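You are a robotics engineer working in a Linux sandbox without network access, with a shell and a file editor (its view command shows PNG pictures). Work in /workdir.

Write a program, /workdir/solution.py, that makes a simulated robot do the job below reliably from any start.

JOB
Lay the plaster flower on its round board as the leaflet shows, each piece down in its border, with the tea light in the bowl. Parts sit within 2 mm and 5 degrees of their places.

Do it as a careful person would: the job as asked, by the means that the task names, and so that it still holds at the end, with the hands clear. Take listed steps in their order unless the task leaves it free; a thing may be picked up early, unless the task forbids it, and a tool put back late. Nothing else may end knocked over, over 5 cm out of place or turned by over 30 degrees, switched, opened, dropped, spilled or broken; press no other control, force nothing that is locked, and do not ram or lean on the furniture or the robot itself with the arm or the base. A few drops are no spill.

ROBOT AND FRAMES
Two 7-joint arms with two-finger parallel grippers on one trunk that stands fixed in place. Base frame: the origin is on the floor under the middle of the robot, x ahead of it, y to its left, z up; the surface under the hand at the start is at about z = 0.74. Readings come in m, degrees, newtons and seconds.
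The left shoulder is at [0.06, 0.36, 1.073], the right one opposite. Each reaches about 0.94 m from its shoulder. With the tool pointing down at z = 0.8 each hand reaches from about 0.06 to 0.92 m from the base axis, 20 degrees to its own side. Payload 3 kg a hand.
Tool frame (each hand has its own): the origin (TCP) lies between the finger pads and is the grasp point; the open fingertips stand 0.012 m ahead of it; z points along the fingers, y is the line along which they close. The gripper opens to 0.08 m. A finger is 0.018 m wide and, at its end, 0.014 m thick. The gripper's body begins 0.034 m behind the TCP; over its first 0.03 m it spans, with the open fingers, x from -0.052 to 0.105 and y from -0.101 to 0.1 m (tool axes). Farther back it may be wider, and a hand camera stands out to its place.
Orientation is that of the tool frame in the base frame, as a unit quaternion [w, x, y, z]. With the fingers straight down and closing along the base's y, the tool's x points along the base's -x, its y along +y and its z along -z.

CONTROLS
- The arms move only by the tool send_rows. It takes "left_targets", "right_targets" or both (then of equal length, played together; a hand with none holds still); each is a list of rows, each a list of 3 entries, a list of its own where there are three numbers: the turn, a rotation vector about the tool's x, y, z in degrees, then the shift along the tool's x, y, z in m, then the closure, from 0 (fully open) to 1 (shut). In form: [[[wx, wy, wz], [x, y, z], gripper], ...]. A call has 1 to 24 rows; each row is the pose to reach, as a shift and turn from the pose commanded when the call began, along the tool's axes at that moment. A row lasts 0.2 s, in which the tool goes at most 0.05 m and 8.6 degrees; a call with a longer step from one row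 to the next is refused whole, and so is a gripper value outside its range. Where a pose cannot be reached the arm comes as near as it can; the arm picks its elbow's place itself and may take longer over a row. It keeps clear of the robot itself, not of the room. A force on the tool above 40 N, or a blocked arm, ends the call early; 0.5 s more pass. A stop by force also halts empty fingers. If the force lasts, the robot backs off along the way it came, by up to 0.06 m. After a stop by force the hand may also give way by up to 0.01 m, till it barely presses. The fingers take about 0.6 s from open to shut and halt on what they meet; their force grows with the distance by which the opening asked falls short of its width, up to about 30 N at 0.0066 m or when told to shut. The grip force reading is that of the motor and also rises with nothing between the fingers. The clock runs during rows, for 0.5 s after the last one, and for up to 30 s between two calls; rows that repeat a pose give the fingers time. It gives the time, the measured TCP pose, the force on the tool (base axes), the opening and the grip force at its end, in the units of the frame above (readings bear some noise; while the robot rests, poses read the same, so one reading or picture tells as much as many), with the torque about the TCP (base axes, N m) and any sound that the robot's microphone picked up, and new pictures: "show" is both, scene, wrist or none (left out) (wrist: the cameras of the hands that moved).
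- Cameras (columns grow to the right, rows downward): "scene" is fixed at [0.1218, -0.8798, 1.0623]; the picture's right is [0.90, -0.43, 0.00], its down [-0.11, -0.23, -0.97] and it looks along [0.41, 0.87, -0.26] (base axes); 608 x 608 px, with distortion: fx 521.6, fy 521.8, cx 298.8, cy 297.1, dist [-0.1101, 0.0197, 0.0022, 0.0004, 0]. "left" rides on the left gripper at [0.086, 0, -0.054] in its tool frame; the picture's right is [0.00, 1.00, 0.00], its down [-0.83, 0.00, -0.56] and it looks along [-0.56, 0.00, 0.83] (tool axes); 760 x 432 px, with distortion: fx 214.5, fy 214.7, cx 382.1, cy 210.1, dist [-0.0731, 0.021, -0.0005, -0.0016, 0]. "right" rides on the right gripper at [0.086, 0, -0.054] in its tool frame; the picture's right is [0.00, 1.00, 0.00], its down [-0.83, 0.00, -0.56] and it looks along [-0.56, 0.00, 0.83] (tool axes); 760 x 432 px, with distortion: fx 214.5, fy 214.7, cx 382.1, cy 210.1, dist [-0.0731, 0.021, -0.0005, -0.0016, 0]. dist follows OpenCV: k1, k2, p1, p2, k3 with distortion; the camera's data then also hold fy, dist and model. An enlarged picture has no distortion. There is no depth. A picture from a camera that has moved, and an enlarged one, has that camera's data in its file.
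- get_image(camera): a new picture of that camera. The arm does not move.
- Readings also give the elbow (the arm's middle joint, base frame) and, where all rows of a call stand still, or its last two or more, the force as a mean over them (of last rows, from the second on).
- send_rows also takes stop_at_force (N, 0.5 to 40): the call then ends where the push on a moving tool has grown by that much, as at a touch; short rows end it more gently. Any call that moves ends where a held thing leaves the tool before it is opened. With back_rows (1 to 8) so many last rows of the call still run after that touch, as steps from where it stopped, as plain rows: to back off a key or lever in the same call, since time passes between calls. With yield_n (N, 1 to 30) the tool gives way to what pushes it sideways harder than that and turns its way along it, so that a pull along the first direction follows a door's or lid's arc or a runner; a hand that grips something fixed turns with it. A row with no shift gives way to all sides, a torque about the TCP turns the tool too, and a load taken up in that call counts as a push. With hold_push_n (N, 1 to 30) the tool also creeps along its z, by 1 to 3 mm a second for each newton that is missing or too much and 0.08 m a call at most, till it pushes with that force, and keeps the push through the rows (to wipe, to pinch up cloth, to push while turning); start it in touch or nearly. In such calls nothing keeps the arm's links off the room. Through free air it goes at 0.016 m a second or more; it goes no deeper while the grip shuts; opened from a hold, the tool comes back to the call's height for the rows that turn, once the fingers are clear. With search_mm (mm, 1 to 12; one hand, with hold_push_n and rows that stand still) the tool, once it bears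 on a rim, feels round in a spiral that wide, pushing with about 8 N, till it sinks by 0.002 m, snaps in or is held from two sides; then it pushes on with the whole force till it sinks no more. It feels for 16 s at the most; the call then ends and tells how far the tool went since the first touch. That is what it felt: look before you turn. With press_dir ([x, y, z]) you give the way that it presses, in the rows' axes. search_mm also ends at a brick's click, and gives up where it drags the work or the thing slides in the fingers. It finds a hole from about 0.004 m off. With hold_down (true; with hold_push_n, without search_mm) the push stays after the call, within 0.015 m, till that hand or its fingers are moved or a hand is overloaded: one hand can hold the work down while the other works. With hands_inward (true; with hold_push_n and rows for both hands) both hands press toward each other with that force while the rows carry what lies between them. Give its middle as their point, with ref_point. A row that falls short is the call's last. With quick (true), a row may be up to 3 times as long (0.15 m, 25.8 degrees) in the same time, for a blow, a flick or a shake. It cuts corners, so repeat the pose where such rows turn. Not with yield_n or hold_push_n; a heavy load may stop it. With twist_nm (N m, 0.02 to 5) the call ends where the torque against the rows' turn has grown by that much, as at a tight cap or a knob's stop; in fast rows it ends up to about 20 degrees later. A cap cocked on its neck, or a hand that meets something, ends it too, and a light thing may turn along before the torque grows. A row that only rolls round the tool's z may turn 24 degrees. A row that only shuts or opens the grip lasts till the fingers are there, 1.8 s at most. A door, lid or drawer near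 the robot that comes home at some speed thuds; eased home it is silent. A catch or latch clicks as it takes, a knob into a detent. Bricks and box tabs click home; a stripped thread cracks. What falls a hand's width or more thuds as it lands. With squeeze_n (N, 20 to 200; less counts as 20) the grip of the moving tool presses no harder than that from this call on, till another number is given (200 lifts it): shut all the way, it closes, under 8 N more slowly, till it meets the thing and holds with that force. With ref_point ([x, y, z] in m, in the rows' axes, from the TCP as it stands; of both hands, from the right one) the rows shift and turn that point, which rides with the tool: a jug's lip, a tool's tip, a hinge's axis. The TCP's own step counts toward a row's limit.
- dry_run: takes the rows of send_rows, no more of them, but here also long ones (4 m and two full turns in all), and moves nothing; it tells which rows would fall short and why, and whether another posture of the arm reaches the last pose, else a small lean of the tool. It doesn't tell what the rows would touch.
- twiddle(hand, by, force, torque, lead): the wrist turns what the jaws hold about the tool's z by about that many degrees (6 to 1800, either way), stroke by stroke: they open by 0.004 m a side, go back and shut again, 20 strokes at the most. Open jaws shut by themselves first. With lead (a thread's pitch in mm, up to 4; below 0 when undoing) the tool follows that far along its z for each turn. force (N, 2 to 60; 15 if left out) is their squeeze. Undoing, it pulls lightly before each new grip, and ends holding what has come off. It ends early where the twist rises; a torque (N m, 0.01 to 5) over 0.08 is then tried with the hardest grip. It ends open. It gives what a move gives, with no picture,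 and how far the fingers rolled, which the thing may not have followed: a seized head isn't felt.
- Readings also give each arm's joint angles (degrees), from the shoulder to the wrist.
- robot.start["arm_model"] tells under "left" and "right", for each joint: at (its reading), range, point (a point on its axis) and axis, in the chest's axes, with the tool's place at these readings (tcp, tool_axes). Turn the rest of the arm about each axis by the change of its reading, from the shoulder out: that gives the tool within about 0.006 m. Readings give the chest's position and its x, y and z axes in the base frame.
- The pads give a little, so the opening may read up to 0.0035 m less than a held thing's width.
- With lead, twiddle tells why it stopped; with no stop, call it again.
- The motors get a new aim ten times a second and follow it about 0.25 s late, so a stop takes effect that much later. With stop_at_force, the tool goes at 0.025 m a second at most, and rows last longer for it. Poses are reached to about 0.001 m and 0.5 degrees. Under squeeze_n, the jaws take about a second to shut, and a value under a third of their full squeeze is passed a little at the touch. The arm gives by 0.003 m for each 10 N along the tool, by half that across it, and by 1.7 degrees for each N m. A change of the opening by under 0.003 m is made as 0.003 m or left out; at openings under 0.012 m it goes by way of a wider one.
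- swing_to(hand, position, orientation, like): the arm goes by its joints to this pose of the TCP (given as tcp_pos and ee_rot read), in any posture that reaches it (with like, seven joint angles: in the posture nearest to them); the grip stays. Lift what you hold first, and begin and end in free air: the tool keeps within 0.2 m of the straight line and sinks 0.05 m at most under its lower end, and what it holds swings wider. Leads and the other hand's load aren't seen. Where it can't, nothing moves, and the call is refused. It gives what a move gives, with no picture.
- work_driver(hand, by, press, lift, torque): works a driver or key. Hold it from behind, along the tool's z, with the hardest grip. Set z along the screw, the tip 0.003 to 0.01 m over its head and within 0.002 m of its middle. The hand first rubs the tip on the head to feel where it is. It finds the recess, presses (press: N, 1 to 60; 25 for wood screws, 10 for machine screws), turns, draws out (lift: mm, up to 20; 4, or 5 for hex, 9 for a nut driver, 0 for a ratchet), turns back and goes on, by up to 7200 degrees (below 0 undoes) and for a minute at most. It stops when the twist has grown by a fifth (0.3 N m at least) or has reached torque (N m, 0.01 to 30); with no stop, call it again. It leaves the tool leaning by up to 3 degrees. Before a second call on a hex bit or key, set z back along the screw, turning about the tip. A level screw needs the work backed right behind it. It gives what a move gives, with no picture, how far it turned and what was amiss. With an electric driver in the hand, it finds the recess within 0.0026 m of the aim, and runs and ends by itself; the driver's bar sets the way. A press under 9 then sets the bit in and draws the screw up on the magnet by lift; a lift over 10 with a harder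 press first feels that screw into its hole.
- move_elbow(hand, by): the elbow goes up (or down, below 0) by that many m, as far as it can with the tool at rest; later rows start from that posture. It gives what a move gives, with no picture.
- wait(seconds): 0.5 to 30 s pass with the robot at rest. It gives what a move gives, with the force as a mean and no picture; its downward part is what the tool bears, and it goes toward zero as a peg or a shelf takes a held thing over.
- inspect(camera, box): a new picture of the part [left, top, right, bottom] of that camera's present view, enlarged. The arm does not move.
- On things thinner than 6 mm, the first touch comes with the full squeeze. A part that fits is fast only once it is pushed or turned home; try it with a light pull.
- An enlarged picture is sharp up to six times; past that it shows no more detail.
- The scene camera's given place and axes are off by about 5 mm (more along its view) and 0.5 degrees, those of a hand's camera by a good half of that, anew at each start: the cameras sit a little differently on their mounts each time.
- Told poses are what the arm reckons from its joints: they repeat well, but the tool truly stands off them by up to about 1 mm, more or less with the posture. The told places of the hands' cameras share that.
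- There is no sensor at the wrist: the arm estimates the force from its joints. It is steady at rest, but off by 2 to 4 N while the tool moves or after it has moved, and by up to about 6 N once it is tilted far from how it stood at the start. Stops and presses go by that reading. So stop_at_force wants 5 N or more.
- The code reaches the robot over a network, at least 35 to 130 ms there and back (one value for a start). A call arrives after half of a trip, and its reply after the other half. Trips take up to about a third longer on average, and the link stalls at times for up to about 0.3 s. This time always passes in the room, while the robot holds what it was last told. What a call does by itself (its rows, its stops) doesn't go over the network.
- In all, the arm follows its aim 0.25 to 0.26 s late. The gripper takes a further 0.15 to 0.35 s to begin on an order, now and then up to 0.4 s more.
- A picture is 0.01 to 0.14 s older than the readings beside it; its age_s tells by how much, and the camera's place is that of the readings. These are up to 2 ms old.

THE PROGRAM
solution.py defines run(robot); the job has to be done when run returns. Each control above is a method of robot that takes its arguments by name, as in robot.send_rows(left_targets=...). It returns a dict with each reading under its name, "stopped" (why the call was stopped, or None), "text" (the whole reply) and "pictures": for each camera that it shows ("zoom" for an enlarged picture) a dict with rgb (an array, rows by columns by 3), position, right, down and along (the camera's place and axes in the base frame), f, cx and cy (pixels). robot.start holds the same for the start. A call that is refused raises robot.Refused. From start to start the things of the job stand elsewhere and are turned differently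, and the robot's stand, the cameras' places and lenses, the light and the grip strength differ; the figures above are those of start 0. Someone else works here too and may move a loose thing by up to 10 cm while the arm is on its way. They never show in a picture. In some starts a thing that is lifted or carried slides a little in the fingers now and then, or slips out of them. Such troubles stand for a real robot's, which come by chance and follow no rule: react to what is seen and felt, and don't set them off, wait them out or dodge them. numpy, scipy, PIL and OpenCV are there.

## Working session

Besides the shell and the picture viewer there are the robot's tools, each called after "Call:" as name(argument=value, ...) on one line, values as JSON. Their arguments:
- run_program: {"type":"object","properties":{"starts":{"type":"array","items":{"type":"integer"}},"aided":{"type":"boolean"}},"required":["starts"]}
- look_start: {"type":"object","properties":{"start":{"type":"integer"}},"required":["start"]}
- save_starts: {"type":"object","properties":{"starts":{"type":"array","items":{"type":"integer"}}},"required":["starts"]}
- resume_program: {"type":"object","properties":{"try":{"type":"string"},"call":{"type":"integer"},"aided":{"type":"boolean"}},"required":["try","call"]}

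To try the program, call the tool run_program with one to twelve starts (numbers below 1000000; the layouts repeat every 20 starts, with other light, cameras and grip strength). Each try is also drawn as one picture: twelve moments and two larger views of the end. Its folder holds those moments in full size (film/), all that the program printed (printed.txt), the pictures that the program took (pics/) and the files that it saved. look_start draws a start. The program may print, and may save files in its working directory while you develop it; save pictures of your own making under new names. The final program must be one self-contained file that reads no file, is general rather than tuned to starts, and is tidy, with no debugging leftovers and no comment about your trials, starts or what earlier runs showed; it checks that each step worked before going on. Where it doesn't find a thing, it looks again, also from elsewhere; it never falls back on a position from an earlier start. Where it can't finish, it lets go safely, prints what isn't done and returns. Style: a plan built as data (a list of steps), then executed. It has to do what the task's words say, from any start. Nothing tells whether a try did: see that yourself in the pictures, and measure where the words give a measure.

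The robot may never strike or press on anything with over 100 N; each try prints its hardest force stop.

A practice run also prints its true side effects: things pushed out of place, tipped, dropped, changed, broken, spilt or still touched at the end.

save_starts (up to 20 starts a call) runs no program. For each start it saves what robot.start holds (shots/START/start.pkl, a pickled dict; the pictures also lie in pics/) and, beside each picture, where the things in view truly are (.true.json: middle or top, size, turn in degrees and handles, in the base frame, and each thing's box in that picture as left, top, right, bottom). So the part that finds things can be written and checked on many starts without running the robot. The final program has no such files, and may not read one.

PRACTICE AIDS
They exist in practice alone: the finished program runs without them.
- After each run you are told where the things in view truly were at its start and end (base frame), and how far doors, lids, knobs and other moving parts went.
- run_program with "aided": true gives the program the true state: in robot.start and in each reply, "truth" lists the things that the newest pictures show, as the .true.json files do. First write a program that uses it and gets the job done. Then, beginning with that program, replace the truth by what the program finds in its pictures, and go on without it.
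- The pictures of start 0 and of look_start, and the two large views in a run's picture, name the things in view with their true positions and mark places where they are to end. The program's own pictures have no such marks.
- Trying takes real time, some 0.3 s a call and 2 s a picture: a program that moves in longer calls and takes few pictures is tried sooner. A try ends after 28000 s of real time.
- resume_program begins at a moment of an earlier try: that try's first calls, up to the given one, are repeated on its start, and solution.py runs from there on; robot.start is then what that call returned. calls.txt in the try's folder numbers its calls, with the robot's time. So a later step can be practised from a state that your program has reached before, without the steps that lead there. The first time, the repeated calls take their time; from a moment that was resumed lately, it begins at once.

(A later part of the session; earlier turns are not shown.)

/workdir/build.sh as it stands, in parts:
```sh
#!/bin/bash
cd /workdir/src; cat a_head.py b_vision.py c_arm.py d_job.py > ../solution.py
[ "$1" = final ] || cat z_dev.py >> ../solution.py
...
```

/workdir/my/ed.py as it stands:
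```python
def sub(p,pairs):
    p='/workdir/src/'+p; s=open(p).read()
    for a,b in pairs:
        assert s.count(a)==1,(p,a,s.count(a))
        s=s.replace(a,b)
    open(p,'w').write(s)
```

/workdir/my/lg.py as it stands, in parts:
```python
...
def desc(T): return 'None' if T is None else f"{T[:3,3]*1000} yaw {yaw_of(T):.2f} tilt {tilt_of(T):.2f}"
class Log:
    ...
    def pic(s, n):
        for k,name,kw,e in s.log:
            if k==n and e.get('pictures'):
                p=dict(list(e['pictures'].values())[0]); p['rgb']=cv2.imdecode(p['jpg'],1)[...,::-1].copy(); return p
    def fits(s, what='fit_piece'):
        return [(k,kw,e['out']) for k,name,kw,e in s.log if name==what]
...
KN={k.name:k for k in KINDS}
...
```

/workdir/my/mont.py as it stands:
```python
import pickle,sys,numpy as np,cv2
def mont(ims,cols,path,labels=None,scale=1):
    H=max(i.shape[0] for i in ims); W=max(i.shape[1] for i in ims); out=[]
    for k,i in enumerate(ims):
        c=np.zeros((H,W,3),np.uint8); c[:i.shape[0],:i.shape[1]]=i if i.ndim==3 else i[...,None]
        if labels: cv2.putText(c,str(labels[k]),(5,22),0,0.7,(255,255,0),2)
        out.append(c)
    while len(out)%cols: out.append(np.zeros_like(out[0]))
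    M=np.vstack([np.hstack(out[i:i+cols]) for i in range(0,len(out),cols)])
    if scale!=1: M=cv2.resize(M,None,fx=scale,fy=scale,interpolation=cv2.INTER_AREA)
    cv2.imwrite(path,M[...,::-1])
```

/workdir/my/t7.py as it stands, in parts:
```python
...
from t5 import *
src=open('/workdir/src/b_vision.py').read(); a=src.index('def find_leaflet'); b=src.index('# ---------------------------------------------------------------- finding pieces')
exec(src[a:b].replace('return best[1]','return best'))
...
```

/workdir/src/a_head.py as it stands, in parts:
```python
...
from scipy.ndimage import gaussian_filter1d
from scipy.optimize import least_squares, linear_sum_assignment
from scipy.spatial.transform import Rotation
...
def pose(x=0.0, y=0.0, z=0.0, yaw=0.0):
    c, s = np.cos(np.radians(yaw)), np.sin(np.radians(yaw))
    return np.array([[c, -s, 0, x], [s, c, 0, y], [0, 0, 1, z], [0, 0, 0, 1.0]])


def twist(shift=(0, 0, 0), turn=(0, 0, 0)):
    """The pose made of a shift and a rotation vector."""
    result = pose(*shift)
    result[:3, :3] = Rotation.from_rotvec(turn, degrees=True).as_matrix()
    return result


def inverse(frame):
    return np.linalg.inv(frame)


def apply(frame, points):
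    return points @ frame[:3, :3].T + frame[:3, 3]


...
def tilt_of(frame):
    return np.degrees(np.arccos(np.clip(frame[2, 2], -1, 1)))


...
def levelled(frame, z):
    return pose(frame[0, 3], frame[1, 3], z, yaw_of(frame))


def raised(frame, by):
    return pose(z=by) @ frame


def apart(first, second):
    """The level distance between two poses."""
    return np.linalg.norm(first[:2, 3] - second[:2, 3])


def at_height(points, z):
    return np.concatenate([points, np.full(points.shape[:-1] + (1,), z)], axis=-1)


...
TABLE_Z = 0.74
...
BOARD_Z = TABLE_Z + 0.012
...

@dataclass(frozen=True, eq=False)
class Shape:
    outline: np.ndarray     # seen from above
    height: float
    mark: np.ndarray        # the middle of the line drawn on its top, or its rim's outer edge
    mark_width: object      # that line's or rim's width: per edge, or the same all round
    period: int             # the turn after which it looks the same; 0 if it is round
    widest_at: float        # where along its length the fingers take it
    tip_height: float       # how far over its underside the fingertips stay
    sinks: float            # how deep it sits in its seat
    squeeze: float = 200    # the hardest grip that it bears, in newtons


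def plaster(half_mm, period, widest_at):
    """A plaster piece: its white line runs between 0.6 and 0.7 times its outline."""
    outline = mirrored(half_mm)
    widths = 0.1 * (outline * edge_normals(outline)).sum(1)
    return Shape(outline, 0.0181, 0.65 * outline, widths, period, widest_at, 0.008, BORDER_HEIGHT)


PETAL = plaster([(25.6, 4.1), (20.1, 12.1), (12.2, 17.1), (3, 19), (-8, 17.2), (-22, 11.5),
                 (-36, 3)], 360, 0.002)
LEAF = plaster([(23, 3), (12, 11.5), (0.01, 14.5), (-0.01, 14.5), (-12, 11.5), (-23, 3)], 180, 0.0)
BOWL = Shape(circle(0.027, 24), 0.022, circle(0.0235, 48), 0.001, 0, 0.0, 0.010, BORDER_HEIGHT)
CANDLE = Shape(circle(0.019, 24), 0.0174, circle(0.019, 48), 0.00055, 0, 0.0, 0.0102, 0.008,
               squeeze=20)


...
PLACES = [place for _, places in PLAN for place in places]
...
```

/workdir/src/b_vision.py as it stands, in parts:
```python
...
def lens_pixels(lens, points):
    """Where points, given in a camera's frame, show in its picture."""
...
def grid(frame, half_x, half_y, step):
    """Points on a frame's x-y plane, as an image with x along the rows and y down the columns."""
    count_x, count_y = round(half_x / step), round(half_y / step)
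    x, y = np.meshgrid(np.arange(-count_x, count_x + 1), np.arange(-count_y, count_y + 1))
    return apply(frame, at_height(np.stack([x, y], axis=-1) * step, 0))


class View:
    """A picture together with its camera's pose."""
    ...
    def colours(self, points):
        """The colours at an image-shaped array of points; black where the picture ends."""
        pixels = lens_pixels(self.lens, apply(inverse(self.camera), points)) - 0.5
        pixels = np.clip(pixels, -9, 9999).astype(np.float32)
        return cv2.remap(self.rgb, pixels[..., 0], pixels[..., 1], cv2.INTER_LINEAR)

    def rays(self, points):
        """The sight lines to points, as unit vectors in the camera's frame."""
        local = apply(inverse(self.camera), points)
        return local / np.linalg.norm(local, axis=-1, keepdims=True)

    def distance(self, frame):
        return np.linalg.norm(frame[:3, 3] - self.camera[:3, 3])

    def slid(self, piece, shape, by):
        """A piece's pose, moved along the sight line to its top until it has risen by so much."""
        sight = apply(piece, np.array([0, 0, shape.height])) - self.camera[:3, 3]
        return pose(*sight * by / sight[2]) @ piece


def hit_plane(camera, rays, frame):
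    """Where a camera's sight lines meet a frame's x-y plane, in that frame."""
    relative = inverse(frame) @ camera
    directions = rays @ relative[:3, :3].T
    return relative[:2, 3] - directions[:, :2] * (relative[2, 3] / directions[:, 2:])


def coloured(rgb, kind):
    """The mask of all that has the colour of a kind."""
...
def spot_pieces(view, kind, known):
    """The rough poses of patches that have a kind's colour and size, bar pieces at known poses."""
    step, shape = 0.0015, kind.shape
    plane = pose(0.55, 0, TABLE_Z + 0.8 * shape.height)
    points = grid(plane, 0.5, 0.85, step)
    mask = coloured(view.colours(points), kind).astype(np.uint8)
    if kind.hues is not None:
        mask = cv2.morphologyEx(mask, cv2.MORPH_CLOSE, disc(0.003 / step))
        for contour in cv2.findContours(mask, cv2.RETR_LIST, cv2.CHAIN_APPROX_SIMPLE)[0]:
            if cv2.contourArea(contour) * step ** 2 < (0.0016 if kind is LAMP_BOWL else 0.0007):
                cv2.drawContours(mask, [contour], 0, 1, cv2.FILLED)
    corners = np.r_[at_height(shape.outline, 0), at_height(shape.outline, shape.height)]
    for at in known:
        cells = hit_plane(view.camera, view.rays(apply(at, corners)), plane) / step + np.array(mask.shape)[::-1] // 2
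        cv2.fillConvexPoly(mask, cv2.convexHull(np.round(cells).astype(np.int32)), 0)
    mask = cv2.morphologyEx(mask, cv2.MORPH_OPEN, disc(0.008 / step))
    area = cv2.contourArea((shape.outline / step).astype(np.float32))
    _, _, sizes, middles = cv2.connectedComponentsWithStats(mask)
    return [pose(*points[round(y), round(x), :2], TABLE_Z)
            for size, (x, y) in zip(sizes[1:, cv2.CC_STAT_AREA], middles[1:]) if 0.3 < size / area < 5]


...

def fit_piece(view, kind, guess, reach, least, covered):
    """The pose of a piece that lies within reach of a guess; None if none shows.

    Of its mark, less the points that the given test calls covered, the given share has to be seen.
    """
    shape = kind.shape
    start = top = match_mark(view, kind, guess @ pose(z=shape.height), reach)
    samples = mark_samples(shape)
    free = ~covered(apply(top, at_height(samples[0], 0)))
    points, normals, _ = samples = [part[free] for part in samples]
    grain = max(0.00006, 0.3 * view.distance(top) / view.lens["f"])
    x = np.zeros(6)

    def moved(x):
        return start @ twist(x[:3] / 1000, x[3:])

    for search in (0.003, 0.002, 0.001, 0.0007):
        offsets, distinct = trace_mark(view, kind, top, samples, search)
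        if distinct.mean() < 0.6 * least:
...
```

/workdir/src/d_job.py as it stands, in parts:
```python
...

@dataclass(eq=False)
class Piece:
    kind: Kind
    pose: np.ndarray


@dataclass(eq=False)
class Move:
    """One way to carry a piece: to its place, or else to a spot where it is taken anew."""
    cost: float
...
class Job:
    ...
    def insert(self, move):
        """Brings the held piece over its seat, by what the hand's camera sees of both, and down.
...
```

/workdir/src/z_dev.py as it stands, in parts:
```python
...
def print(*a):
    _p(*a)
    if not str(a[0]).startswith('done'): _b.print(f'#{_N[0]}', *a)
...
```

Call:
run_program(starts=[40,41,42,43,44,45,46,48])

```text
start 40: the program ran to its end; ended at 1018 s after 670 calls; force stops 0; side effects: none; picture: runs/013_start40/film.png
truly, at the start (base frame, m): flower board middle [0.541, -0.016, 0.749], turned -93.0 degrees; pink plaster petal middle [0.469, 0.254, 0.749], turned -9.0 degrees; orange plaster petal middle [0.689, -0.3, 0.749], turned 77.0 degrees; pink plaster petal middle [0.582, 0.348, 0.749], turned 80.0 degrees; orange plaster petal middle [0.424, -0.293, 0.749], turned -168.0 degrees; pink plaster petal middle [0.671, 0.23, 0.749], turned 142.0 degrees; orange plaster petal middle [0.392, -0.387, 0.749], turned 83.0 degrees; green plaster leaf middle [0.349, -0.17, 0.749], turned 109.0 degrees; yellow plaster leaf middle [0.347, 0.206, 0.749], turned 80.0 degrees; green plaster leaf middle [0.484, -0.377, 0.749], turned -82.0 degrees; yellow plaster leaf middle [0.591, 0.219, 0.749], turned 29.0 degrees; green plaster leaf middle [0.66, -0.385, 0.749], turned 17.0 degrees; yellow plaster leaf middle [0.445, 0.348, 0.749], turned -166.0 degrees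; lamp bowl middle [0.713, 0.443, 0.751], turned 150.0 degrees; tea light middle [0.58, -0.29, 0.749], turned 2.0 degrees; leaflet middle [0.845, 0.037, 0.873], turned -93.0 degrees
truly, at the end (base frame, m): flower board middle [0.541, -0.016, 0.749], turned -93.0 degrees; pink plaster petal middle [0.538, -0.087, 0.761], turned -93.0 degrees; orange plaster petal middle [0.6, -0.054, 0.761], turned -33.0 degrees; pink plaster petal middle [0.604, 0.016, 0.761], turned 27.0 degrees; orange plaster petal middle [0.478, -0.049, 0.761], turned -153.0 degrees; pink plaster petal middle [0.482, 0.022, 0.761], turned 148.0 degrees; orange plaster petal middle [0.544, 0.054, 0.761], turned 87.0 degrees; green plaster leaf middle [0.592, -0.114, 0.761], turned 117.0 degrees; yellow plaster leaf middle [0.482, -0.108, 0.761], turned 57.0 degrees; green plaster leaf middle [0.432, -0.011, 0.761], turned -2.0 degrees; yellow plaster leaf middle [0.65, -0.021, 0.761], turned -3.0 degrees; green plaster leaf middle [0.6, 0.075, 0.761], turned 57.0 degrees; yellow plaster leaf middle [0.491, 0.081, 0.761], turned 117.0 degrees; lamp bowl middle [0.541, -0.017, 0.763], turned 87.0 degrees; tea light middle [0.576, -0.289, 0.759], turned 51.0 degrees
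#353 trouble: the right arm was stopped: stopped in row 7 (right hand): the held thing left the tool; the commanded pose is now the measured one
#398 trouble: no tea light is to be seen
#443 trouble: no tea light is to be seen
#488 trouble: no tea light is to be seen
#532 trouble: no tea light is to be seen
#578 trouble: no tea light is to be seen
#624 trouble: no tea light is to be seen
#668 trouble: no tea light is to be seen
#670 not done: put the tea light in the bowl

start 41: the program ran to its end; ended at 547 s after 375 calls; force stops 0; side effects: none; picture: runs/013_start41/film.png
truly, at the start (base frame, m): flower board middle [0.411, -0.053, 0.749], turned -91.0 degrees; pink plaster petal middle [0.413, 0.415, 0.749], turned 104.0 degrees; orange plaster petal middle [0.367, -0.57, 0.749], turned -44.0 degrees; pink plaster petal middle [0.308, 0.312, 0.749], turned -75.0 degrees; orange plaster petal middle [0.596, -0.335, 0.749], turned 43.0 degrees; pink plaster petal middle [0.384, 0.171, 0.749], turned -128.0 degrees; orange plaster petal middle [0.619, -0.426, 0.749], turned 66.0 degrees; green plaster leaf middle [0.356, -0.459, 0.749], turned 158.0 degrees; yellow plaster leaf middle [0.397, 0.284, 0.749], turned -167.0 degrees; green plaster leaf middle [0.343, -0.265, 0.749], turned -16.0 degrees; yellow plaster leaf middle [0.302, 0.208, 0.749], turned -162.0 degrees; green plaster leaf middle [0.507, -0.315, 0.749], turned -63.0 degrees; yellow plaster leaf middle [0.485, 0.231, 0.749], turned -81.0 degrees; lamp bowl middle [0.515, 0.34, 0.751], turned 77.0 degrees; tea light middle [0.428, -0.295, 0.749], turned -104.0 degrees; leaflet middle [0.734, 0.043, 0.873], turned -98.0 degrees
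truly, at the end (base frame, m): flower board middle [0.41, -0.053, 0.749], turned -91.0 degrees; pink plaster petal middle [0.473, -0.018, 0.761], turned 29.0 degrees; orange plaster petal middle [0.471, -0.089, 0.761], turned -31.0 degrees; pink plaster petal middle [0.409, -0.124, 0.761], turned -91.0 degrees; orange plaster petal middle [0.412, 0.018, 0.761], turned 89.0 degrees; pink plaster petal middle [0.349, -0.016, 0.761], turned 149.0 degrees; orange plaster petal middle [0.348, -0.087, 0.761], turned -151.0 degrees; green plaster leaf middle [0.467, 0.041, 0.761], turned -121.0 degrees; yellow plaster leaf middle [0.357, 0.044, 0.761], turned 119.0 degrees; green plaster leaf middle [0.3, -0.05, 0.761], turned -1.0 degrees; yellow plaster leaf middle [0.52, -0.055, 0.761], turned 179.0 degrees; green plaster leaf middle [0.464, -0.149, 0.761], turned -61.0 degrees; yellow plaster leaf middle [0.354, -0.146, 0.761], turned -121.0 degrees; lamp bowl middle [0.41, -0.053, 0.763], turned 17.0 degrees; tea light middle [0.409, -0.053, 0.775], turned -75.0 degrees
#230 trouble: the green leaf isn't where it was
#375 the flower is laid

start 42: the program ran to its end; ended at 508 s after 364 calls; force stops 0; side effects: none; picture: runs/013_start42/film.png
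truly, at the start (base frame, m): flower board middle [0.421, 0.04, 0.749], turned 84.0 degrees; pink plaster petal middle [0.29, 0.439, 0.749], turned -128.0 degrees; orange plaster petal middle [0.641, -0.288, 0.749], turned -153.0 degrees; pink plaster petal middle [0.239, 0.268, 0.749], turned -82.0 degrees; orange plaster petal middle [0.326, -0.293, 0.749], turned -151.0 degrees; pink plaster petal middle [0.475, 0.347, 0.749], turned 133.0 degrees; orange plaster petal middle [0.368, -0.371, 0.749], turned -163.0 degrees; green plaster leaf middle [0.416, -0.218, 0.749], turned 32.0 degrees; yellow plaster leaf middle [0.347, 0.288, 0.749], turned -57.0 degrees; green plaster leaf middle [0.491, -0.268, 0.749], turned -60.0 degrees; yellow plaster leaf middle [0.473, 0.246, 0.749], turned -29.0 degrees; green plaster leaf middle [0.507, -0.172, 0.749], turned 10.0 degrees; yellow plaster leaf middle [0.6, 0.36, 0.749], turned 115.0 degrees; lamp bowl middle [0.44, 0.46, 0.751], turned 28.0 degrees; tea light middle [0.582, -0.385, 0.749], turned 86.0 degrees; leaflet middle [0.731, 0.012, 0.873], turned -89.0 degrees
truly, at the end (base frame, m): flower board middle [0.421, 0.04, 0.749], turned 84.0 degrees; pink plaster petal middle [0.356, 0.011, 0.761], turned -156.0 degrees; orange plaster petal middle [0.485, 0.069, 0.761], turned 24.0 degrees; pink plaster petal middle [0.478, -0.001, 0.761], turned -36.0 degrees; orange plaster petal middle [0.364, 0.081, 0.761], turned 144.0 degrees; pink plaster petal middle [0.428, 0.111, 0.761], turned 84.0 degrees; orange plaster petal middle [0.414, -0.03, 0.761], turned -96.0 degrees; green plaster leaf middle [0.356, -0.049, 0.761], turned 54.0 degrees; yellow plaster leaf middle [0.466, -0.059, 0.761], turned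 -66.0 degrees; green plaster leaf middle [0.376, 0.14, 0.761], turned -66.0 degrees; yellow plaster leaf middle [0.311, 0.051, 0.761], turned -6.0 degrees; green plaster leaf middle [0.53, 0.029, 0.761], turned -6.0 degrees; yellow plaster leaf middle [0.486, 0.129, 0.761], turned 54.0 degrees; lamp bowl middle [0.421, 0.04, 0.763], turned -8.0 degrees; tea light middle [0.422, 0.04, 0.775], turned 141.0 degrees
#364 the flower is laid

start 43: the program ran to its end; ended at 527 s after 372 calls; force stops 0; side effects: none; picture: runs/013_start43/film.png
truly, at the start (base frame, m): flower board middle [0.538, 0.067, 0.749], turned 85.0 degrees; pink plaster petal middle [0.372, 0.285, 0.749], turned 2.0 degrees; orange plaster petal middle [0.702, -0.277, 0.749], turned -101.0 degrees; pink plaster petal middle [0.531, 0.39, 0.749], turned -72.0 degrees; orange plaster petal middle [0.48, -0.141, 0.749], turned 166.0 degrees; pink plaster petal middle [0.572, 0.302, 0.749], turned -37.0 degrees; orange plaster petal middle [0.551, -0.254, 0.749], turned -5.0 degrees; green plaster leaf middle [0.337, -0.024, 0.749], turned -96.0 degrees; yellow plaster leaf middle [0.595, 0.451, 0.749], turned -101.0 degrees; green plaster leaf middle [0.445, -0.28, 0.749], turned 121.0 degrees; yellow plaster leaf middle [0.413, 0.383, 0.749], turned 119.0 degrees; green plaster leaf middle [0.707, -0.165, 0.749], turned -149.0 degrees; yellow plaster leaf middle [0.529, 0.523, 0.749], turned 1.0 degrees; lamp bowl middle [0.704, 0.299, 0.751], turned 30.0 degrees; tea light middle [0.621, -0.404, 0.749], turned 72.0 degrees
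truly, at the end (base frame, m): flower board middle [0.538, 0.067, 0.749], turned 85.0 degrees; pink plaster petal middle [0.545, 0.138, 0.761], turned 85.0 degrees; orange plaster petal middle [0.532, -0.003, 0.761], turned -96.0 degrees; pink plaster petal middle [0.474, 0.038, 0.761], turned -155.0 degrees; orange plaster petal middle [0.481, 0.107, 0.761], turned 144.0 degrees; pink plaster petal middle [0.596, 0.026, 0.761], turned -35.0 degrees; orange plaster petal middle [0.602, 0.097, 0.761], turned 25.0 degrees; green plaster leaf middle [0.492, 0.167, 0.761], turned -65.0 degrees; yellow plaster leaf middle [0.429, 0.077, 0.761], turned 175.0 degrees; green plaster leaf middle [0.648, 0.057, 0.761], turned 174.0 degrees; yellow plaster leaf middle [0.602, 0.157, 0.761], turned 55.0 degrees; green plaster leaf middle [0.475, -0.023, 0.761], turned -125.0 degrees; yellow plaster leaf middle [0.584, -0.032, 0.761], turned -65.0 degrees; lamp bowl middle [0.538, 0.067, 0.763], turned -6.0 degrees; tea light middle [0.538, 0.066, 0.775], turned 127.0 degrees
#158 trouble: the right arm was stopped: stopped in row 4 (right hand): the held thing left the tool; the commanded pose is now the measured one
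#372 the flower is laid

start 44: the program ran to its end; ended at 550 s after 385 calls; force stops 0; side effects: none; picture: runs/013_start44/film.png
truly, at the start (base frame, m): flower board middle [0.427, 0.043, 0.749], turned -91.0 degrees; pink plaster petal middle [0.331, 0.326, 0.749], turned -105.0 degrees; orange plaster petal middle [0.564, -0.277, 0.749], turned 129.0 degrees; pink plaster petal middle [0.455, 0.466, 0.749], turned -2.0 degrees; orange plaster petal middle [0.431, -0.249, 0.749], turned -120.0 degrees; pink plaster petal middle [0.433, 0.255, 0.749], turned 135.0 degrees; orange plaster petal middle [0.573, -0.185, 0.749], turned 74.0 degrees; green plaster leaf middle [0.33, -0.163, 0.749], turned -72.0 degrees; yellow plaster leaf middle [0.288, 0.246, 0.749], turned -11.0 degrees; green plaster leaf middle [0.372, -0.319, 0.749], turned -169.0 degrees; yellow plaster leaf middle [0.418, 0.343, 0.749], turned -29.0 degrees; green plaster leaf middle [0.415, -0.159, 0.749], turned 11.0 degrees; yellow plaster leaf middle [0.564, 0.306, 0.749], turned 1.0 degrees; lamp bowl middle [0.3, 0.494, 0.751], turned 40.0 degrees; tea light middle [0.348, -0.382, 0.749], turned -130.0 degrees; leaflet middle [0.734, 0.021, 0.873], turned -93.0 degrees
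truly, at the end (base frame, m): flower board middle [0.427, 0.043, 0.749], turned -91.0 degrees; pink plaster petal middle [0.426, -0.028, 0.761], turned -91.0 degrees; orange plaster petal middle [0.366, 0.009, 0.761], turned -151.0 degrees; pink plaster petal middle [0.488, 0.077, 0.761], turned 29.0 degrees; orange plaster petal middle [0.488, 0.007, 0.761], turned -31.0 degrees; pink plaster petal middle [0.365, 0.079, 0.761], turned 149.0 degrees; orange plaster petal middle [0.428, 0.114, 0.761], turned 90.0 degrees; green plaster leaf middle [0.481, -0.054, 0.761], turned -60.0 degrees; yellow plaster leaf middle [0.37, -0.052, 0.761], turned -120.0 degrees; green plaster leaf middle [0.483, 0.137, 0.761], turned -121.0 degrees; yellow plaster leaf middle [0.373, 0.14, 0.761], turned -60.0 degrees; green plaster leaf middle [0.317, 0.044, 0.761], turned 0.0 degrees; yellow plaster leaf middle [0.536, 0.041, 0.761], turned 0.0 degrees; lamp bowl middle [0.427, 0.043, 0.763], turned -20.0 degrees; tea light middle [0.427, 0.043, 0.775], turned -56.0 degrees
#385 the flower is laid

start 45: the program ran to its end; ended at 551 s after 369 calls; force stops 0; side effects: none; picture: runs/013_start45/film.png
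truly, at the start (base frame, m): flower board middle [0.545, -0.064, 0.749], turned -89.0 degrees; pink plaster petal middle [0.456, 0.18, 0.749], turned 130.0 degrees; orange plaster petal middle [0.442, -0.505, 0.749], turned -159.0 degrees; pink plaster petal middle [0.533, 0.308, 0.749], turned 63.0 degrees; orange plaster petal middle [0.635, -0.298, 0.749], turned -29.0 degrees; pink plaster petal middle [0.592, 0.408, 0.749], turned 55.0 degrees; orange plaster petal middle [0.539, -0.33, 0.749], turned 53.0 degrees; green plaster leaf middle [0.709, -0.424, 0.749], turned 137.0 degrees; yellow plaster leaf middle [0.361, 0.218, 0.749], turned 124.0 degrees; green plaster leaf middle [0.522, -0.409, 0.749], turned 56.0 degrees; yellow plaster leaf middle [0.351, -0.021, 0.749], turned -67.0 degrees; green plaster leaf middle [0.618, -0.472, 0.749], turned -110.0 degrees; yellow plaster leaf middle [0.541, 0.161, 0.749], turned -58.0 degrees; lamp bowl middle [0.636, 0.237, 0.751], turned 59.0 degrees; tea light middle [0.381, -0.359, 0.749], turned -160.0 degrees; leaflet middle [0.858, -0.113, 0.873], turned -94.0 degrees
truly, at the end (base frame, m): flower board middle [0.545, -0.064, 0.749], turned -89.0 degrees; pink plaster petal middle [0.482, -0.029, 0.761], turned 150.0 degrees; orange plaster petal middle [0.484, -0.1, 0.761], turned -149.0 degrees; pink plaster petal middle [0.606, -0.028, 0.761], turned 30.0 degrees; orange plaster petal middle [0.606, -0.099, 0.761], turned -29.0 degrees; pink plaster petal middle [0.545, -0.135, 0.761], turned -90.0 degrees; orange plaster petal middle [0.544, 0.006, 0.761], turned 90.0 degrees; green plaster leaf middle [0.434, -0.065, 0.761], turned -180.0 degrees; yellow plaster leaf middle [0.655, -0.063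, 0.761], turned -179.0 degrees; green plaster leaf middle [0.599, 0.031, 0.761], turned 61.0 degrees; yellow plaster leaf middle [0.49, -0.161, 0.761], turned -120.0 degrees; green plaster leaf middle [0.6, -0.16, 0.761], turned -59.0 degrees; yellow plaster leaf middle [0.489, 0.031, 0.761], turned -59.0 degrees; lamp bowl middle [0.545, -0.065, 0.763], turned 15.0 degrees; tea light middle [0.544, -0.065, 0.775], turned -114.0 degrees
#369 the flower is laid

start 46: the program ran to its end; ended at 569 s after 397 calls; force stops 0; side effects: none; picture: runs/013_start46/film.png
truly, at the start (base frame, m): flower board middle [0.457, -0.106, 0.749], turned -92.0 degrees; pink plaster petal middle [0.364, 0.144, 0.749], turned -64.0 degrees; orange plaster petal middle [0.493, -0.326, 0.749], turned -150.0 degrees; pink plaster petal middle [0.613, 0.142, 0.749], turned 92.0 degrees; orange plaster petal middle [0.401, -0.366, 0.749], turned -1.0 degrees; pink plaster petal middle [0.445, 0.16, 0.749], turned 93.0 degrees; orange plaster petal middle [0.492, -0.504, 0.749], turned -86.0 degrees; green plaster leaf middle [0.681, -0.372, 0.749], turned -168.0 degrees; yellow plaster leaf middle [0.532, 0.18, 0.749], turned 22.0 degrees; green plaster leaf middle [0.321, -0.407, 0.749], turned -43.0 degrees; yellow plaster leaf middle [0.487, 0.265, 0.749], turned -107.0 degrees; green plaster leaf middle [0.578, -0.329, 0.749], turned 89.0 degrees; yellow plaster leaf middle [0.668, 0.236, 0.749], turned 54.0 degrees; lamp bowl middle [0.388, 0.378, 0.751], turned -86.0 degrees; tea light middle [0.6, -0.451, 0.749], turned -2.0 degrees; leaflet middle [0.777, -0.111, 0.873], turned -82.0 degrees
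truly, at the end (base frame, m): flower board middle [0.457, -0.106, 0.749], turned -92.0 degrees; pink plaster petal middle [0.455, -0.177, 0.761], turned -92.0 degrees; orange plaster petal middle [0.395, -0.139, 0.761], turned -152.0 degrees; pink plaster petal middle [0.397, -0.069, 0.761], turned 148.0 degrees; orange plaster petal middle [0.46, -0.036, 0.761], turned 88.0 degrees; pink plaster petal middle [0.52, -0.073, 0.761], turned 28.0 degrees; orange plaster petal middle [0.518, -0.143, 0.761], turned -32.0 degrees; green plaster leaf middle [0.515, -0.013, 0.761], turned -122.0 degrees; yellow plaster leaf middle [0.405, -0.009, 0.761], turned -62.0 degrees; green plaster leaf middle [0.347, -0.102, 0.761], turned -2.0 degrees; yellow plaster leaf middle [0.399, -0.2, 0.761], turned -122.0 degrees; green plaster leaf middle [0.509, -0.204, 0.761], turned 118.0 degrees; yellow plaster leaf middle [0.567, -0.11, 0.761], turned -2.0 degrees; lamp bowl middle [0.458, -0.106, 0.763], turned -148.0 degrees; tea light middle [0.457, -0.107, 0.775], turned 26.0 degrees
#77 trouble: the pink petal isn't where it was
#397 the flower is laid

start 48: the program ran to its end; ended at 608 s after 420 calls; force stops 0; side effects: none; picture: runs/013_start48/film.png
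truly, at the start (base frame, m): flower board middle [0.525, -0.05, 0.749], turned -90.0 degrees; pink plaster petal middle [0.425, 0.145, 0.749], turned 23.0 degrees; orange plaster petal middle [0.616, -0.308, 0.749], turned 35.0 degrees; pink plaster petal middle [0.371, 0.354, 0.749], turned 9.0 degrees; orange plaster petal middle [0.396, -0.309, 0.749], turned -31.0 degrees; pink plaster petal middle [0.516, 0.158, 0.749], turned -34.0 degrees; orange plaster petal middle [0.397, -0.235, 0.749], turned -170.0 degrees; green plaster leaf middle [0.54, -0.277, 0.749], turned 178.0 degrees; yellow plaster leaf middle [0.502, 0.415, 0.749], turned -115.0 degrees; green plaster leaf middle [0.399, -0.383, 0.749], turned -30.0 degrees; yellow plaster leaf middle [0.582, 0.243, 0.749], turned 123.0 degrees; green plaster leaf middle [0.508, -0.5, 0.749], turned -132.0 degrees; yellow plaster leaf middle [0.515, 0.333, 0.749], turned -15.0 degrees; lamp bowl middle [0.602, 0.323, 0.751], turned 114.0 degrees; tea light middle [0.723, -0.419, 0.749], turned 159.0 degrees; leaflet middle [0.818, 0.015, 0.873], turned -95.0 degrees
truly, at the end (base frame, m): flower board middle [0.525, -0.05, 0.749], turned -90.0 degrees; pink plaster petal middle [0.464, -0.015, 0.761], turned 150.0 degrees; orange plaster petal middle [0.525, 0.02, 0.761], turned 91.0 degrees; pink plaster petal middle [0.586, -0.015, 0.761], turned 30.0 degrees; orange plaster petal middle [0.586, -0.085, 0.761], turned -30.0 degrees; pink plaster petal middle [0.525, -0.12, 0.761], turned -90.0 degrees; orange plaster petal middle [0.464, -0.085, 0.761], turned -150.0 degrees; green plaster leaf middle [0.579, 0.045, 0.761], turned -120.0 degrees; yellow plaster leaf middle [0.635, -0.05, 0.761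], turned -180.0 degrees; green plaster leaf middle [0.415, -0.05, 0.761], turned -1.0 degrees; yellow plaster leaf middle [0.47, -0.145, 0.761], turned 60.0 degrees; green plaster leaf middle [0.58, -0.146, 0.761], turned -60.0 degrees; yellow plaster leaf middle [0.47, 0.046, 0.761], turned -60.0 degrees; lamp bowl middle [0.525, -0.05, 0.763], turned 67.0 degrees; tea light middle [0.525, -0.05, 0.775], turned -155.0 degrees
#57 trouble: the lamp bowl isn't where it was
#420 the flower is laid
```

```bash
cd /workdir; grep -n "" runs/013_start40/dev.txt | grep -A14 "choose: right tea light" | head -24 | cut -c1-200; cat > /tmp/v.py <<'E'
import sys; sys.path.insert(0,'/workdir/my')
from lg import *
L=Log('013_start40')
ims=[];lab=[]
for k,kw,out in L.fits():
    if kw['kind']=='tea light' and k>345 and apart(kw['guess'],pose(0.576,-0.289))<0.05:
        im=L.pic(k)['rgb']; s=400/im.shape[1]; ims.append(cv2.resize(im,None,fx=s,fy=s,interpolation=cv2.INTER_AREA)[:260]); lab.append(k)
print(lab)
mont(ims[:6],3,'/workdir/my/m.png',lab[:6])
E
python3 /tmp/v.py
```

```text
244:   #347 t=528.1 choose: right tea light cost 0.02 direct from [ 580.1  -289.71  740.  ] yaw 0.00 tilt 0.00 to [540.58 -16.45 766.  ] yaw 27.17 tilt 0.00 grip [ 0.   0.  22.2] yaw 60.00 tilt 0.00
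245:   #349 t=531.9 look_for: tea light [ 580.12 -289.62  740.68] yaw 0.00 tilt 0.08
246:   #351 t=535.9 lower: left 0.90 mm force [-1.3, -0.6, 0.1] joints [-29.4, 37.1, 32.5, 127.0, -44.3, 27.8, -21.9]
247:   #352 t=537.8 shut_on: -> 36.5 force 18.7
248:   #353 t=539.6 STOPPED stopped in row 7 (right hand): the held thing left the tool; the commanded pose is now the measured one
249:trouble: the right arm was stopped: stopped in row 7 (right hand): the held thing left the tool; the commanded pose is now the measured one
250:   #354 t=540.8 shut_on: -> 0.0 force 15.4
251:   #355 t=542.6 open_to: 47.0 -> 46.7 force 0.0
252:   #359 t=547.9 look_for: tea light None
253:   #359 t=547.9 scan: right 0 loose, tubs []
254:   #361 t=551.6 scan: right 0 loose, tubs []
255:   #364 t=553.8 look_for: tea light None
256:   #365 t=553.8 look_for: tea light None
257:   #366 t=553.8 look_for: tea light None
258:   #367 t=553.8 look_for: tea light None
[349, 359, 387, 391, 394, 402, 432, 436, 439, 447, 477, 481, 484, 492, 519, 523, 526, 536, 566, 570, 573, 582, 611, 615, 618, 628, 658, 662, 665]
```

View /workdir/my/m.png

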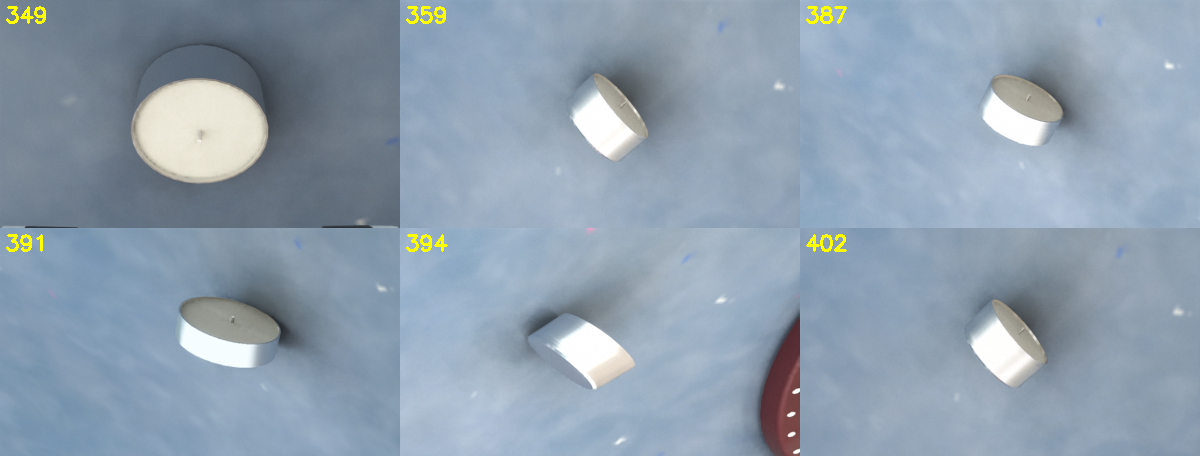

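```bash
cd /workdir; cp -r src src_v2; cat > /tmp/v.py <<'E'
import sys,glob; sys.path.insert(0,'/workdir/my')
from lg import *
tl={}
for d in sorted(glob.glob('runs/01[03]_*')):
    L=Log(d[5:]); row=[]
    for k,kw,out in L.fits():
        if out is not None and kw['reach']>=0.012:
            tl.setdefault((kw['kind'],kw['reach']),[]).append(tilt_of(out))
            if kw['kind']=='tea light':
                v=View(L.pic(k),kw['camera'])
                wax=np.median(v.colours(grid(out@pose(z=.0174),.011,.011,.001)).reshape(-1,3),0)
                tb=np.median(v.rgb.reshape(-1,3),0)
                row.append(f"wax {wax[0]/wax[2]:.2f} v{wax.max():.2f} table {tb[0]/tb[2]:.2f} v{tb.max():.2f}")
    print(d[5:],' | '.join(row[:2]))
for k,v in tl.items(): print(k,len(v),np.percentile(v,[50,90,100]).round(1))
E
python3 /tmp/v.py
```

```text
010_start28 wax 0.99 v0.94 table 0.72 v0.62 | wax 1.03 v0.95 table 0.72 v0.59
010_start30 wax 1.04 v1.00 table 0.79 v0.62 | wax 1.09 v0.92 table 0.78 v0.51
010_start34 wax 1.05 v0.95 table 0.72 v0.56 | wax 1.05 v0.79 table 0.70 v0.45
010_start35 wax 1.02 v0.89 table 0.75 v0.58 | wax 1.06 v0.87 table 0.73 v0.49
010_start38 wax 1.04 v1.00 table 0.78 v0.64 | wax 1.13 v1.00 table 0.77 v0.54
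010_start39 wax 1.02 v1.00 table 0.83 v0.64 | wax 1.13 v1.00 table 0.82 v0.55
010_start57 wax 1.00 v1.00 table 0.77 v0.65 | wax 1.06 v0.94 table 0.76 v0.57
013_start40 wax 1.00 v1.00 table 0.80 v0.84 | wax 1.09 v0.92 table 0.79 v0.52
013_start41 wax 1.00 v1.00 table 0.76 v0.64 | wax 1.03 v0.95 table 0.75 v0.60
013_start42 wax 0.87 v0.99 table 0.62 v0.65 | wax 0.91 v0.92 table 0.60 v0.56
013_start43 wax 1.00 v1.00 table 0.77 v0.66 | wax 1.00 v1.00 table 0.73 v0.64
013_start44 wax 1.02 v0.92 table 0.76 v0.60 | wax 1.05 v0.81 table 0.72 v0.50
013_start45 wax 1.03 v0.97 table 0.74 v0.61 | wax 1.04 v0.92 table 0.73 v0.56
013_start46 wax 1.05 v0.99 table 0.78 v0.62 | wax 1.00 v1.00 table 0.80 v0.66
013_start48 wax 1.00 v1.00 table 0.71 v0.84 | wax 1.03 v0.96 table 0.69 v0.58
('pink petal', 0.028) 49 [0.3 0.6 1.4]
('yellow leaf', 0.028) 50 [0.2 0.4 0.8]
('orange petal', 0.028) 50 [0.4 0.6 0.9]
('green leaf', 0.028) 48 [0.3 0.4 0.6]
('lamp bowl', 0.028) 19 [0.1 0.3 0.4]
('tea light', 0.028) 16 [0.4 0.7 4. ]
('lamp bowl', 0.012) 16 [0.2 0.2 0.3]
('pink petal', 0.012) 46 [0.2 0.3 0.5]
('orange petal', 0.012) 48 [0.2 0.3 0.4]
('green leaf', 0.012) 46 [0.2 0.3 0.4]
('yellow leaf', 0.012) 45 [0.2 0.3 0.3]
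('tea light', 0.012) 15 [0.1 2.3 4.2]
```

```bash
cd /workdir; cat > /tmp/e.py <<'E'
import sys; sys.path.insert(0,'/workdir/my')
from ed import sub
sub('a_head.py',[
('from scipy.optimize import least_squares, linear_sum_assignment','from scipy.optimize import differential_evolution, least_squares, linear_sum_assignment'),
('''    squeeze: float = 200    # the hardest grip that it bears, in newtons
''','''    squeeze: float = 200    # the hardest grip that it bears, in newtons

    def corners(self, at):
        return apply(at, np.r_[at_height(self.outline, 0), at_height(self.outline, self.height)])

    def skin(self, at):
        """Points all over its side."""
        ends = np.roll(self.outline, -1, axis=0)
        rim = np.concatenate(np.linspace(self.outline, ends, 4, endpoint=False))
        return apply(at, np.concatenate([at_height(rim, z) for z in np.linspace(0, self.height, 7)]))

    def lowest(self, at):
        return self.corners(at)[:, 2].min()

    def turned_over(self, at):
        return at @ twist((0, 0, self.height), (180, 0, 0))
'''),
('''@dataclass(frozen=True, eq=False)
class Place:''','''@dataclass(eq=False)
class Piece:
    kind: Kind
    pose: np.ndarray
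    askew: bool = False     # it leans on something, or lies on its side or its face


@dataclass(frozen=True, eq=False)
class Place:'''),
])
sub('d_job.py',[('''@dataclass(eq=False)
class Piece:
    kind: Kind
    pose: np.ndarray


''','')])
sub('b_vision.py',[
('''    corners = np.r_[at_height(shape.outline, 0), at_height(shape.outline, shape.height)]
    for at in known:
        cells = hit_plane(view.camera, view.rays(apply(at, corners)), plane) / step + np.array(mask.shape)[::-1] // 2
''','''    for at in known:
        cells = hit_plane(view.camera, view.rays(shape.corners(at)), plane) / step
        cells += np.array(mask.shape)[::-1] // 2
'''),
])
open('/workdir/src/b_vision.py','a').write('''

# ---------------------------------------------------------------- finding a piece that lies askew

def pale(rgb):
    """The mask of what is paler than the table or the board, be it in light or in shade."""
    saturation = cv2.cvtColor(rgb, cv2.COLOR_RGB2HSV)[..., 1]
    return (saturation < min(0.6 * np.median(saturation), 0.2)) & (rgb.max(2) > 0.15)


class Outlook:
    """A view as votes, from -1 to 1 a pixel, on whether an unknown piece of a kind shows there."""

    def __init__(self, view, kind, spot, known):
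        self.lens, self.to_camera = view.lens, inverse(view.camera)
        self.scale = view.distance(spot) / view.lens["f"] / 0.0008
        rgb = cv2.resize(view.rgb, None, fx=self.scale, fy=self.scale, interpolation=cv2.INTER_AREA)
        self.white = pale(rgb)
        self.votes = np.where(self.white, 0, -1).astype(np.float32)
        self.votes[self.white if kind.hues is None else coloured(rgb, kind)] = 1
        for piece in known:
            hidden = self.cover(piece.kind.shape.corners(piece.pose)) > 0
            unsure = piece.kind is kind or kind.hues is None
            self.votes[hidden] = 0 if unsure else np.maximum(self.votes[hidden], -0.2)

    def cover(self, points):
        """The mask of the convex body that some points span."""
        pixels = lens_pixels(self.lens, apply(self.to_camera, points)) * self.scale - 0.5
        hull = cv2.convexHull(np.round(16 * np.clip(pixels, -999, 999)).astype(np.int32))
        return cv2.fillConvexPoly(np.zeros_like(self.votes), hull, 1, shift=4)


def fit_outlines(outlooks, shape, spot):
    """The pose near a spot at which a shape best fills the patches of all views; None if none does."""
    def placed(x):
        at = pose(*spot[:2, 3] + x[:2], yaw=x[3]) @ twist(turn=(0, x[4], 0)) @ twist(turn=(x[5], 0, 0))
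        at = at @ pose(z=-shape.height / 2)
        return raised(at, TABLE_Z + x[2] - shape.lowest(at))

    def misfit(x):
        corners = shape.corners(placed(x))
        return -sum(np.vdot(outlook.cover(corners), outlook.votes) for outlook in outlooks)

    bounds = [(-0.035, 0.035), (-0.035, 0.035), (0, 0.035), (-200, 200), (-90, 90), (-100, 100)]
    best = min((differential_evolution(misfit, bounds, popsize=10, tol=0.003, polish=False, seed=seed)
                for seed in range(3)), key=lambda result: result.fun)
    found = placed(best.x)
    area = sum(outlook.cover(shape.corners(found)).sum() for outlook in outlooks)
    return found if -best.fun > 0.35 * area else None


def fit_askew(views, kind, spot, known):
    """The pose of a piece near a spot, however it lies; None if there is none.

    Its outlines leave open which face is the top. That is the one which shows the mark; if neither
    does, it is the one that the views have less before them.
    """
    shape = kind.shape
    found = fit_outlines([Outlook(view, kind, spot, known) for view in views], shape, spot)
    if found is None:
        return None
    faces = [(-view.rays(at[:3, 3]) @ view.camera[:3, :3].T @ at[:3, 2], view, at)
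             for view in views for at in (found, shape.turned_over(found))]
    faces.sort(key=lambda face: -face[0])
    for facing, view, at in faces:
        marked = fit_piece(view, kind, at, 0.005, 0.5) if facing > 0.25 else None
        if marked is not None and tilt_of(inverse(at) @ marked) < 20:
            return view.slid(marked, shape, at[2, 3] - marked[2, 3])
    return shape.turned_over(faces[0][2])
''')
sub('b_vision.py',[
('def fit_piece(view, kind, guess, reach, least, covered):','def fit_piece(view, kind, guess, reach, least, covered=None):'),
('''    free = ~covered(apply(top, at_height(samples[0], 0)))
    points, normals, _ = samples = [part[free] for part in samples]
''','''    if covered:
        free = ~covered(apply(top, at_height(samples[0], 0)))
        samples = [part[free] for part in samples]
    points, normals, _ = samples
'''),
])
E
python3 /tmp/e.py; cat > my/ask.py <<'E'
import sys,time; sys.path.insert(0,'/workdir/my')
from lg import *
import lg
def show(views,kind,spot,known,found):
    ims=[]
    for v in views:
        o=Outlook(v,kind,spot,known); im=(v.rgb*255).astype(np.uint8).copy()
        vt=cv2.resize(o.votes,im.shape[1::-1],interpolation=cv2.INTER_NEAREST)
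        cv2.drawContours(im,cv2.findContours((vt>0.5).astype(np.uint8),cv2.RETR_LIST,cv2.CHAIN_APPROX_NONE)[0],-1,(255,0,0),1)
        if found is not None:
            px=lens_pixels(v.lens,apply(inverse(v.camera),kind.shape.corners(found)))-0.5; n=len(px)//2
            cv2.polylines(im,[np.round(px[:n]).astype(np.int32)],True,(0,0,0),1); cv2.polylines(im,[np.round(px[n:]).astype(np.int32)],True,(0,255,255),2)
            c=px.mean(0); r=int(0.045*v.lens['f']/v.distance(spot)); im=cv2.getRectSubPix(im,(2*r,2*r),tuple(map(float,c)))
        ims.append(cv2.resize(im,(240,240),interpolation=cv2.INTER_AREA))
    return ims
if __name__=='__main__':
    out=[]
    for run,kn,xy,nl in (('013_start40','tea light',(0.576,-0.289),0),('012_start26','green leaf',(0.614,-0.108),7),('012_start28','green leaf',(0.592,-0.118),7),('011_start23','yellow leaf',(0.688,0.178),0),('012_start20','yellow leaf',(0.465,-0.002),10)):
        L=Log(run); kind=KN[kn]; spot=pose(*xy,TABLE_Z)@pose(0.008,-0.006); views=[]
        last=L.log[-1][0]
        board=levelled([o for k,kw,o in L.fits('fit_board') if o][-1][0],BOARD_Z)
        known=[Piece(p.kind,board@p.seat) for p in PLACES[:nl]]
        if run=='012_start28': known.append(Piece(kind,pose(0.580,-0.146,BOARD_Z,-58)))
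        for k,kw,o in L.fits()[::-1]:
            if kw['kind']==kn and apart(kw['guess'],spot)<0.04 and all(np.linalg.norm(kw['camera'][:3,3]-v.camera[:3,3])>0.08 for v in views) and len(views)<4 and k>last-140 and not (run=='012_start20' and k<378):
                views.append(View(L.pic(k),kw['camera']))
        t=time.time(); found=fit_askew(views,kind,spot,known)
        print(run,len(views),desc(found),'mid',None if found is None else (found@pose(z=kind.shape.height/2))[:3,3]*1000,f'{time.time()-t:.1f}s')
        ims=show(views,kind,spot,known,found); out+=ims+[ims[0]*0]*(4-len(ims))
    mont(out,4,'/workdir/my/m.png')
E
python3 my/ask.py
```

```text
013_start40 4 [ 583.08 -293.24  761.45] yaw 52.71 tilt 90.41 mid [ 576.31 -287.77  761.38] 5.0s
012_start26 4 [ 620.74 -107.63  762.44] yaw 108.27 tilt 130.04 mid [ 613.91 -108.75  756.62] 5.2s
012_start28 4 [ 594.27 -109.94  763.68] yaw 155.96 tilt 62.79 mid [ 592.11 -117.69  767.82] 4.1s
011_start23 4 [699.48 173.23 755.32] yaw -91.86 tilt 60.00 mid [707.26 172.27 759.85] 3.4s
012_start20 3 [467.19   3.5  762.83] yaw -63.81 tilt 39.50 mid [464.91  -1.78 769.81] 2.2s
```

View /workdir/my/m.png

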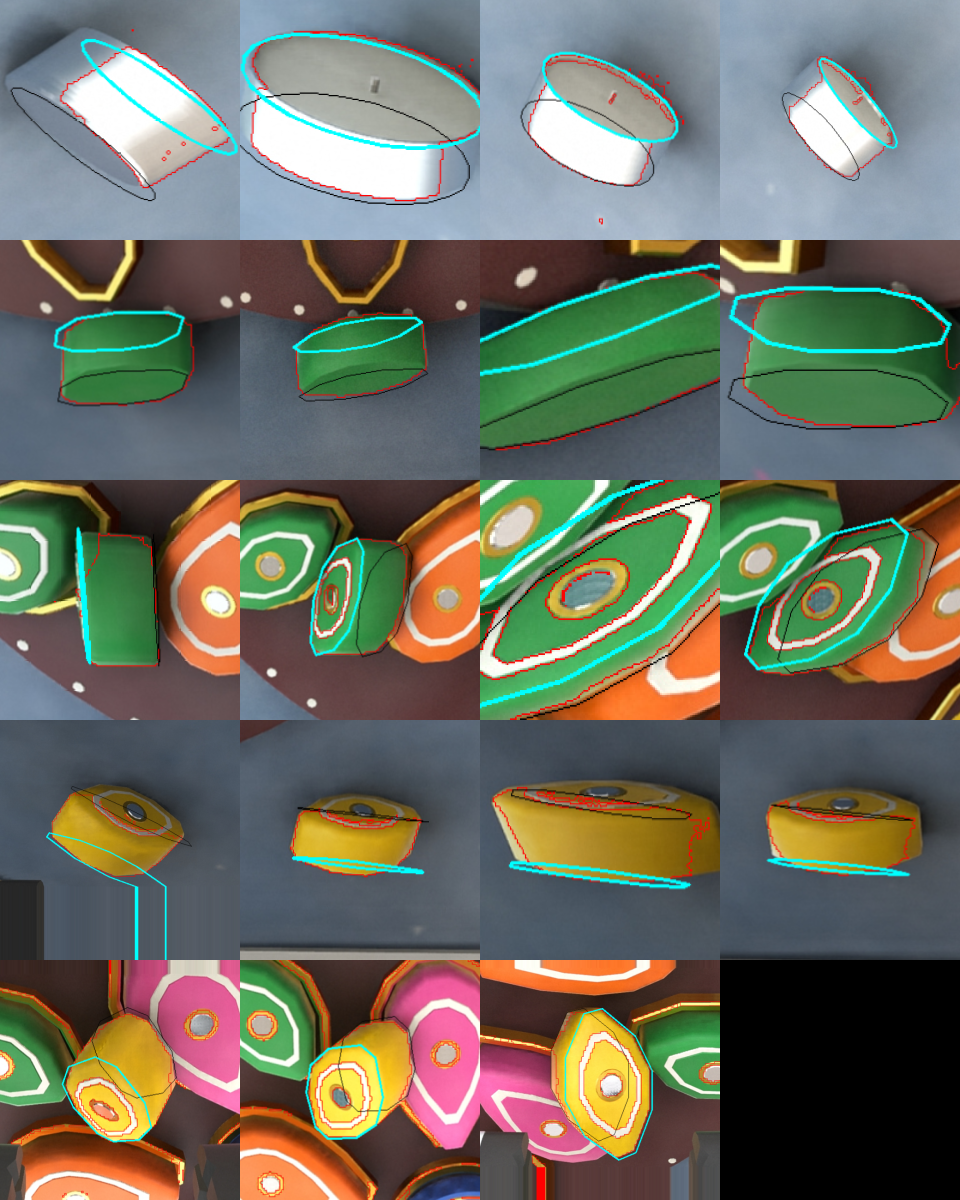

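```bash
cd /workdir; cat > /tmp/e.py <<'E'
import sys; sys.path.insert(0,'/workdir/my')
from ed import sub
sub('b_vision.py',[
('''class Outlook:
''','''def tinted(rgb, kind):
    """Like coloured, but with the shaded parts that share the tint of the lit ones."""
    lit = coloured(rgb, kind)
    if not lit.any():
        return lit
    hue, saturation, _ = cv2.split(cv2.cvtColor(rgb, cv2.COLOR_RGB2HSV))
    return lit | ((abs(hue - np.median(hue[lit])) < 10) & (saturation > 0.8 * np.median(saturation[lit])))


class Outlook:
'''),
('''        self.white = pale(rgb)
        self.votes = np.where(self.white, 0, -1).astype(np.float32)
        self.votes[self.white if kind.hues is None else coloured(rgb, kind)] = 1
''','''        self.votes = np.where(pale(rgb), 0, -1).astype(np.float32)
        self.votes[pale(rgb) if kind.hues is None else tinted(rgb, kind)] = 1
'''),
])
E
python3 /tmp/e.py; grep -n "pink petal" runs/011_start25/dev.txt | tail -30 | cut -c1-110 | grep -v None | head -3; python3 - <<'E'
import sys; sys.path.insert(0,'/workdir/my')
from lg import *
L=Log('011_start25')
print([(k,(kw['guess'][:2,3]*1000).round()) for k,kw,o in L.fits() if kw['kind']=='pink petal' and 840<k and o is None])
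E
```

```text
448:trying again: no pink petal is to be seen
470:trying again: no pink petal is to be seen
492:trying again: no pink petal is to be seen
[(841, array([640.,  72.])), (848, array([640.,  63.])), (851, array([646.,  88.])), (860, array([922., 479.])), (861, array([979., 489.])), (862, array([637.,  58.])), (868, array([642.,  72.])), (872, array([648.,  78.]))]
```

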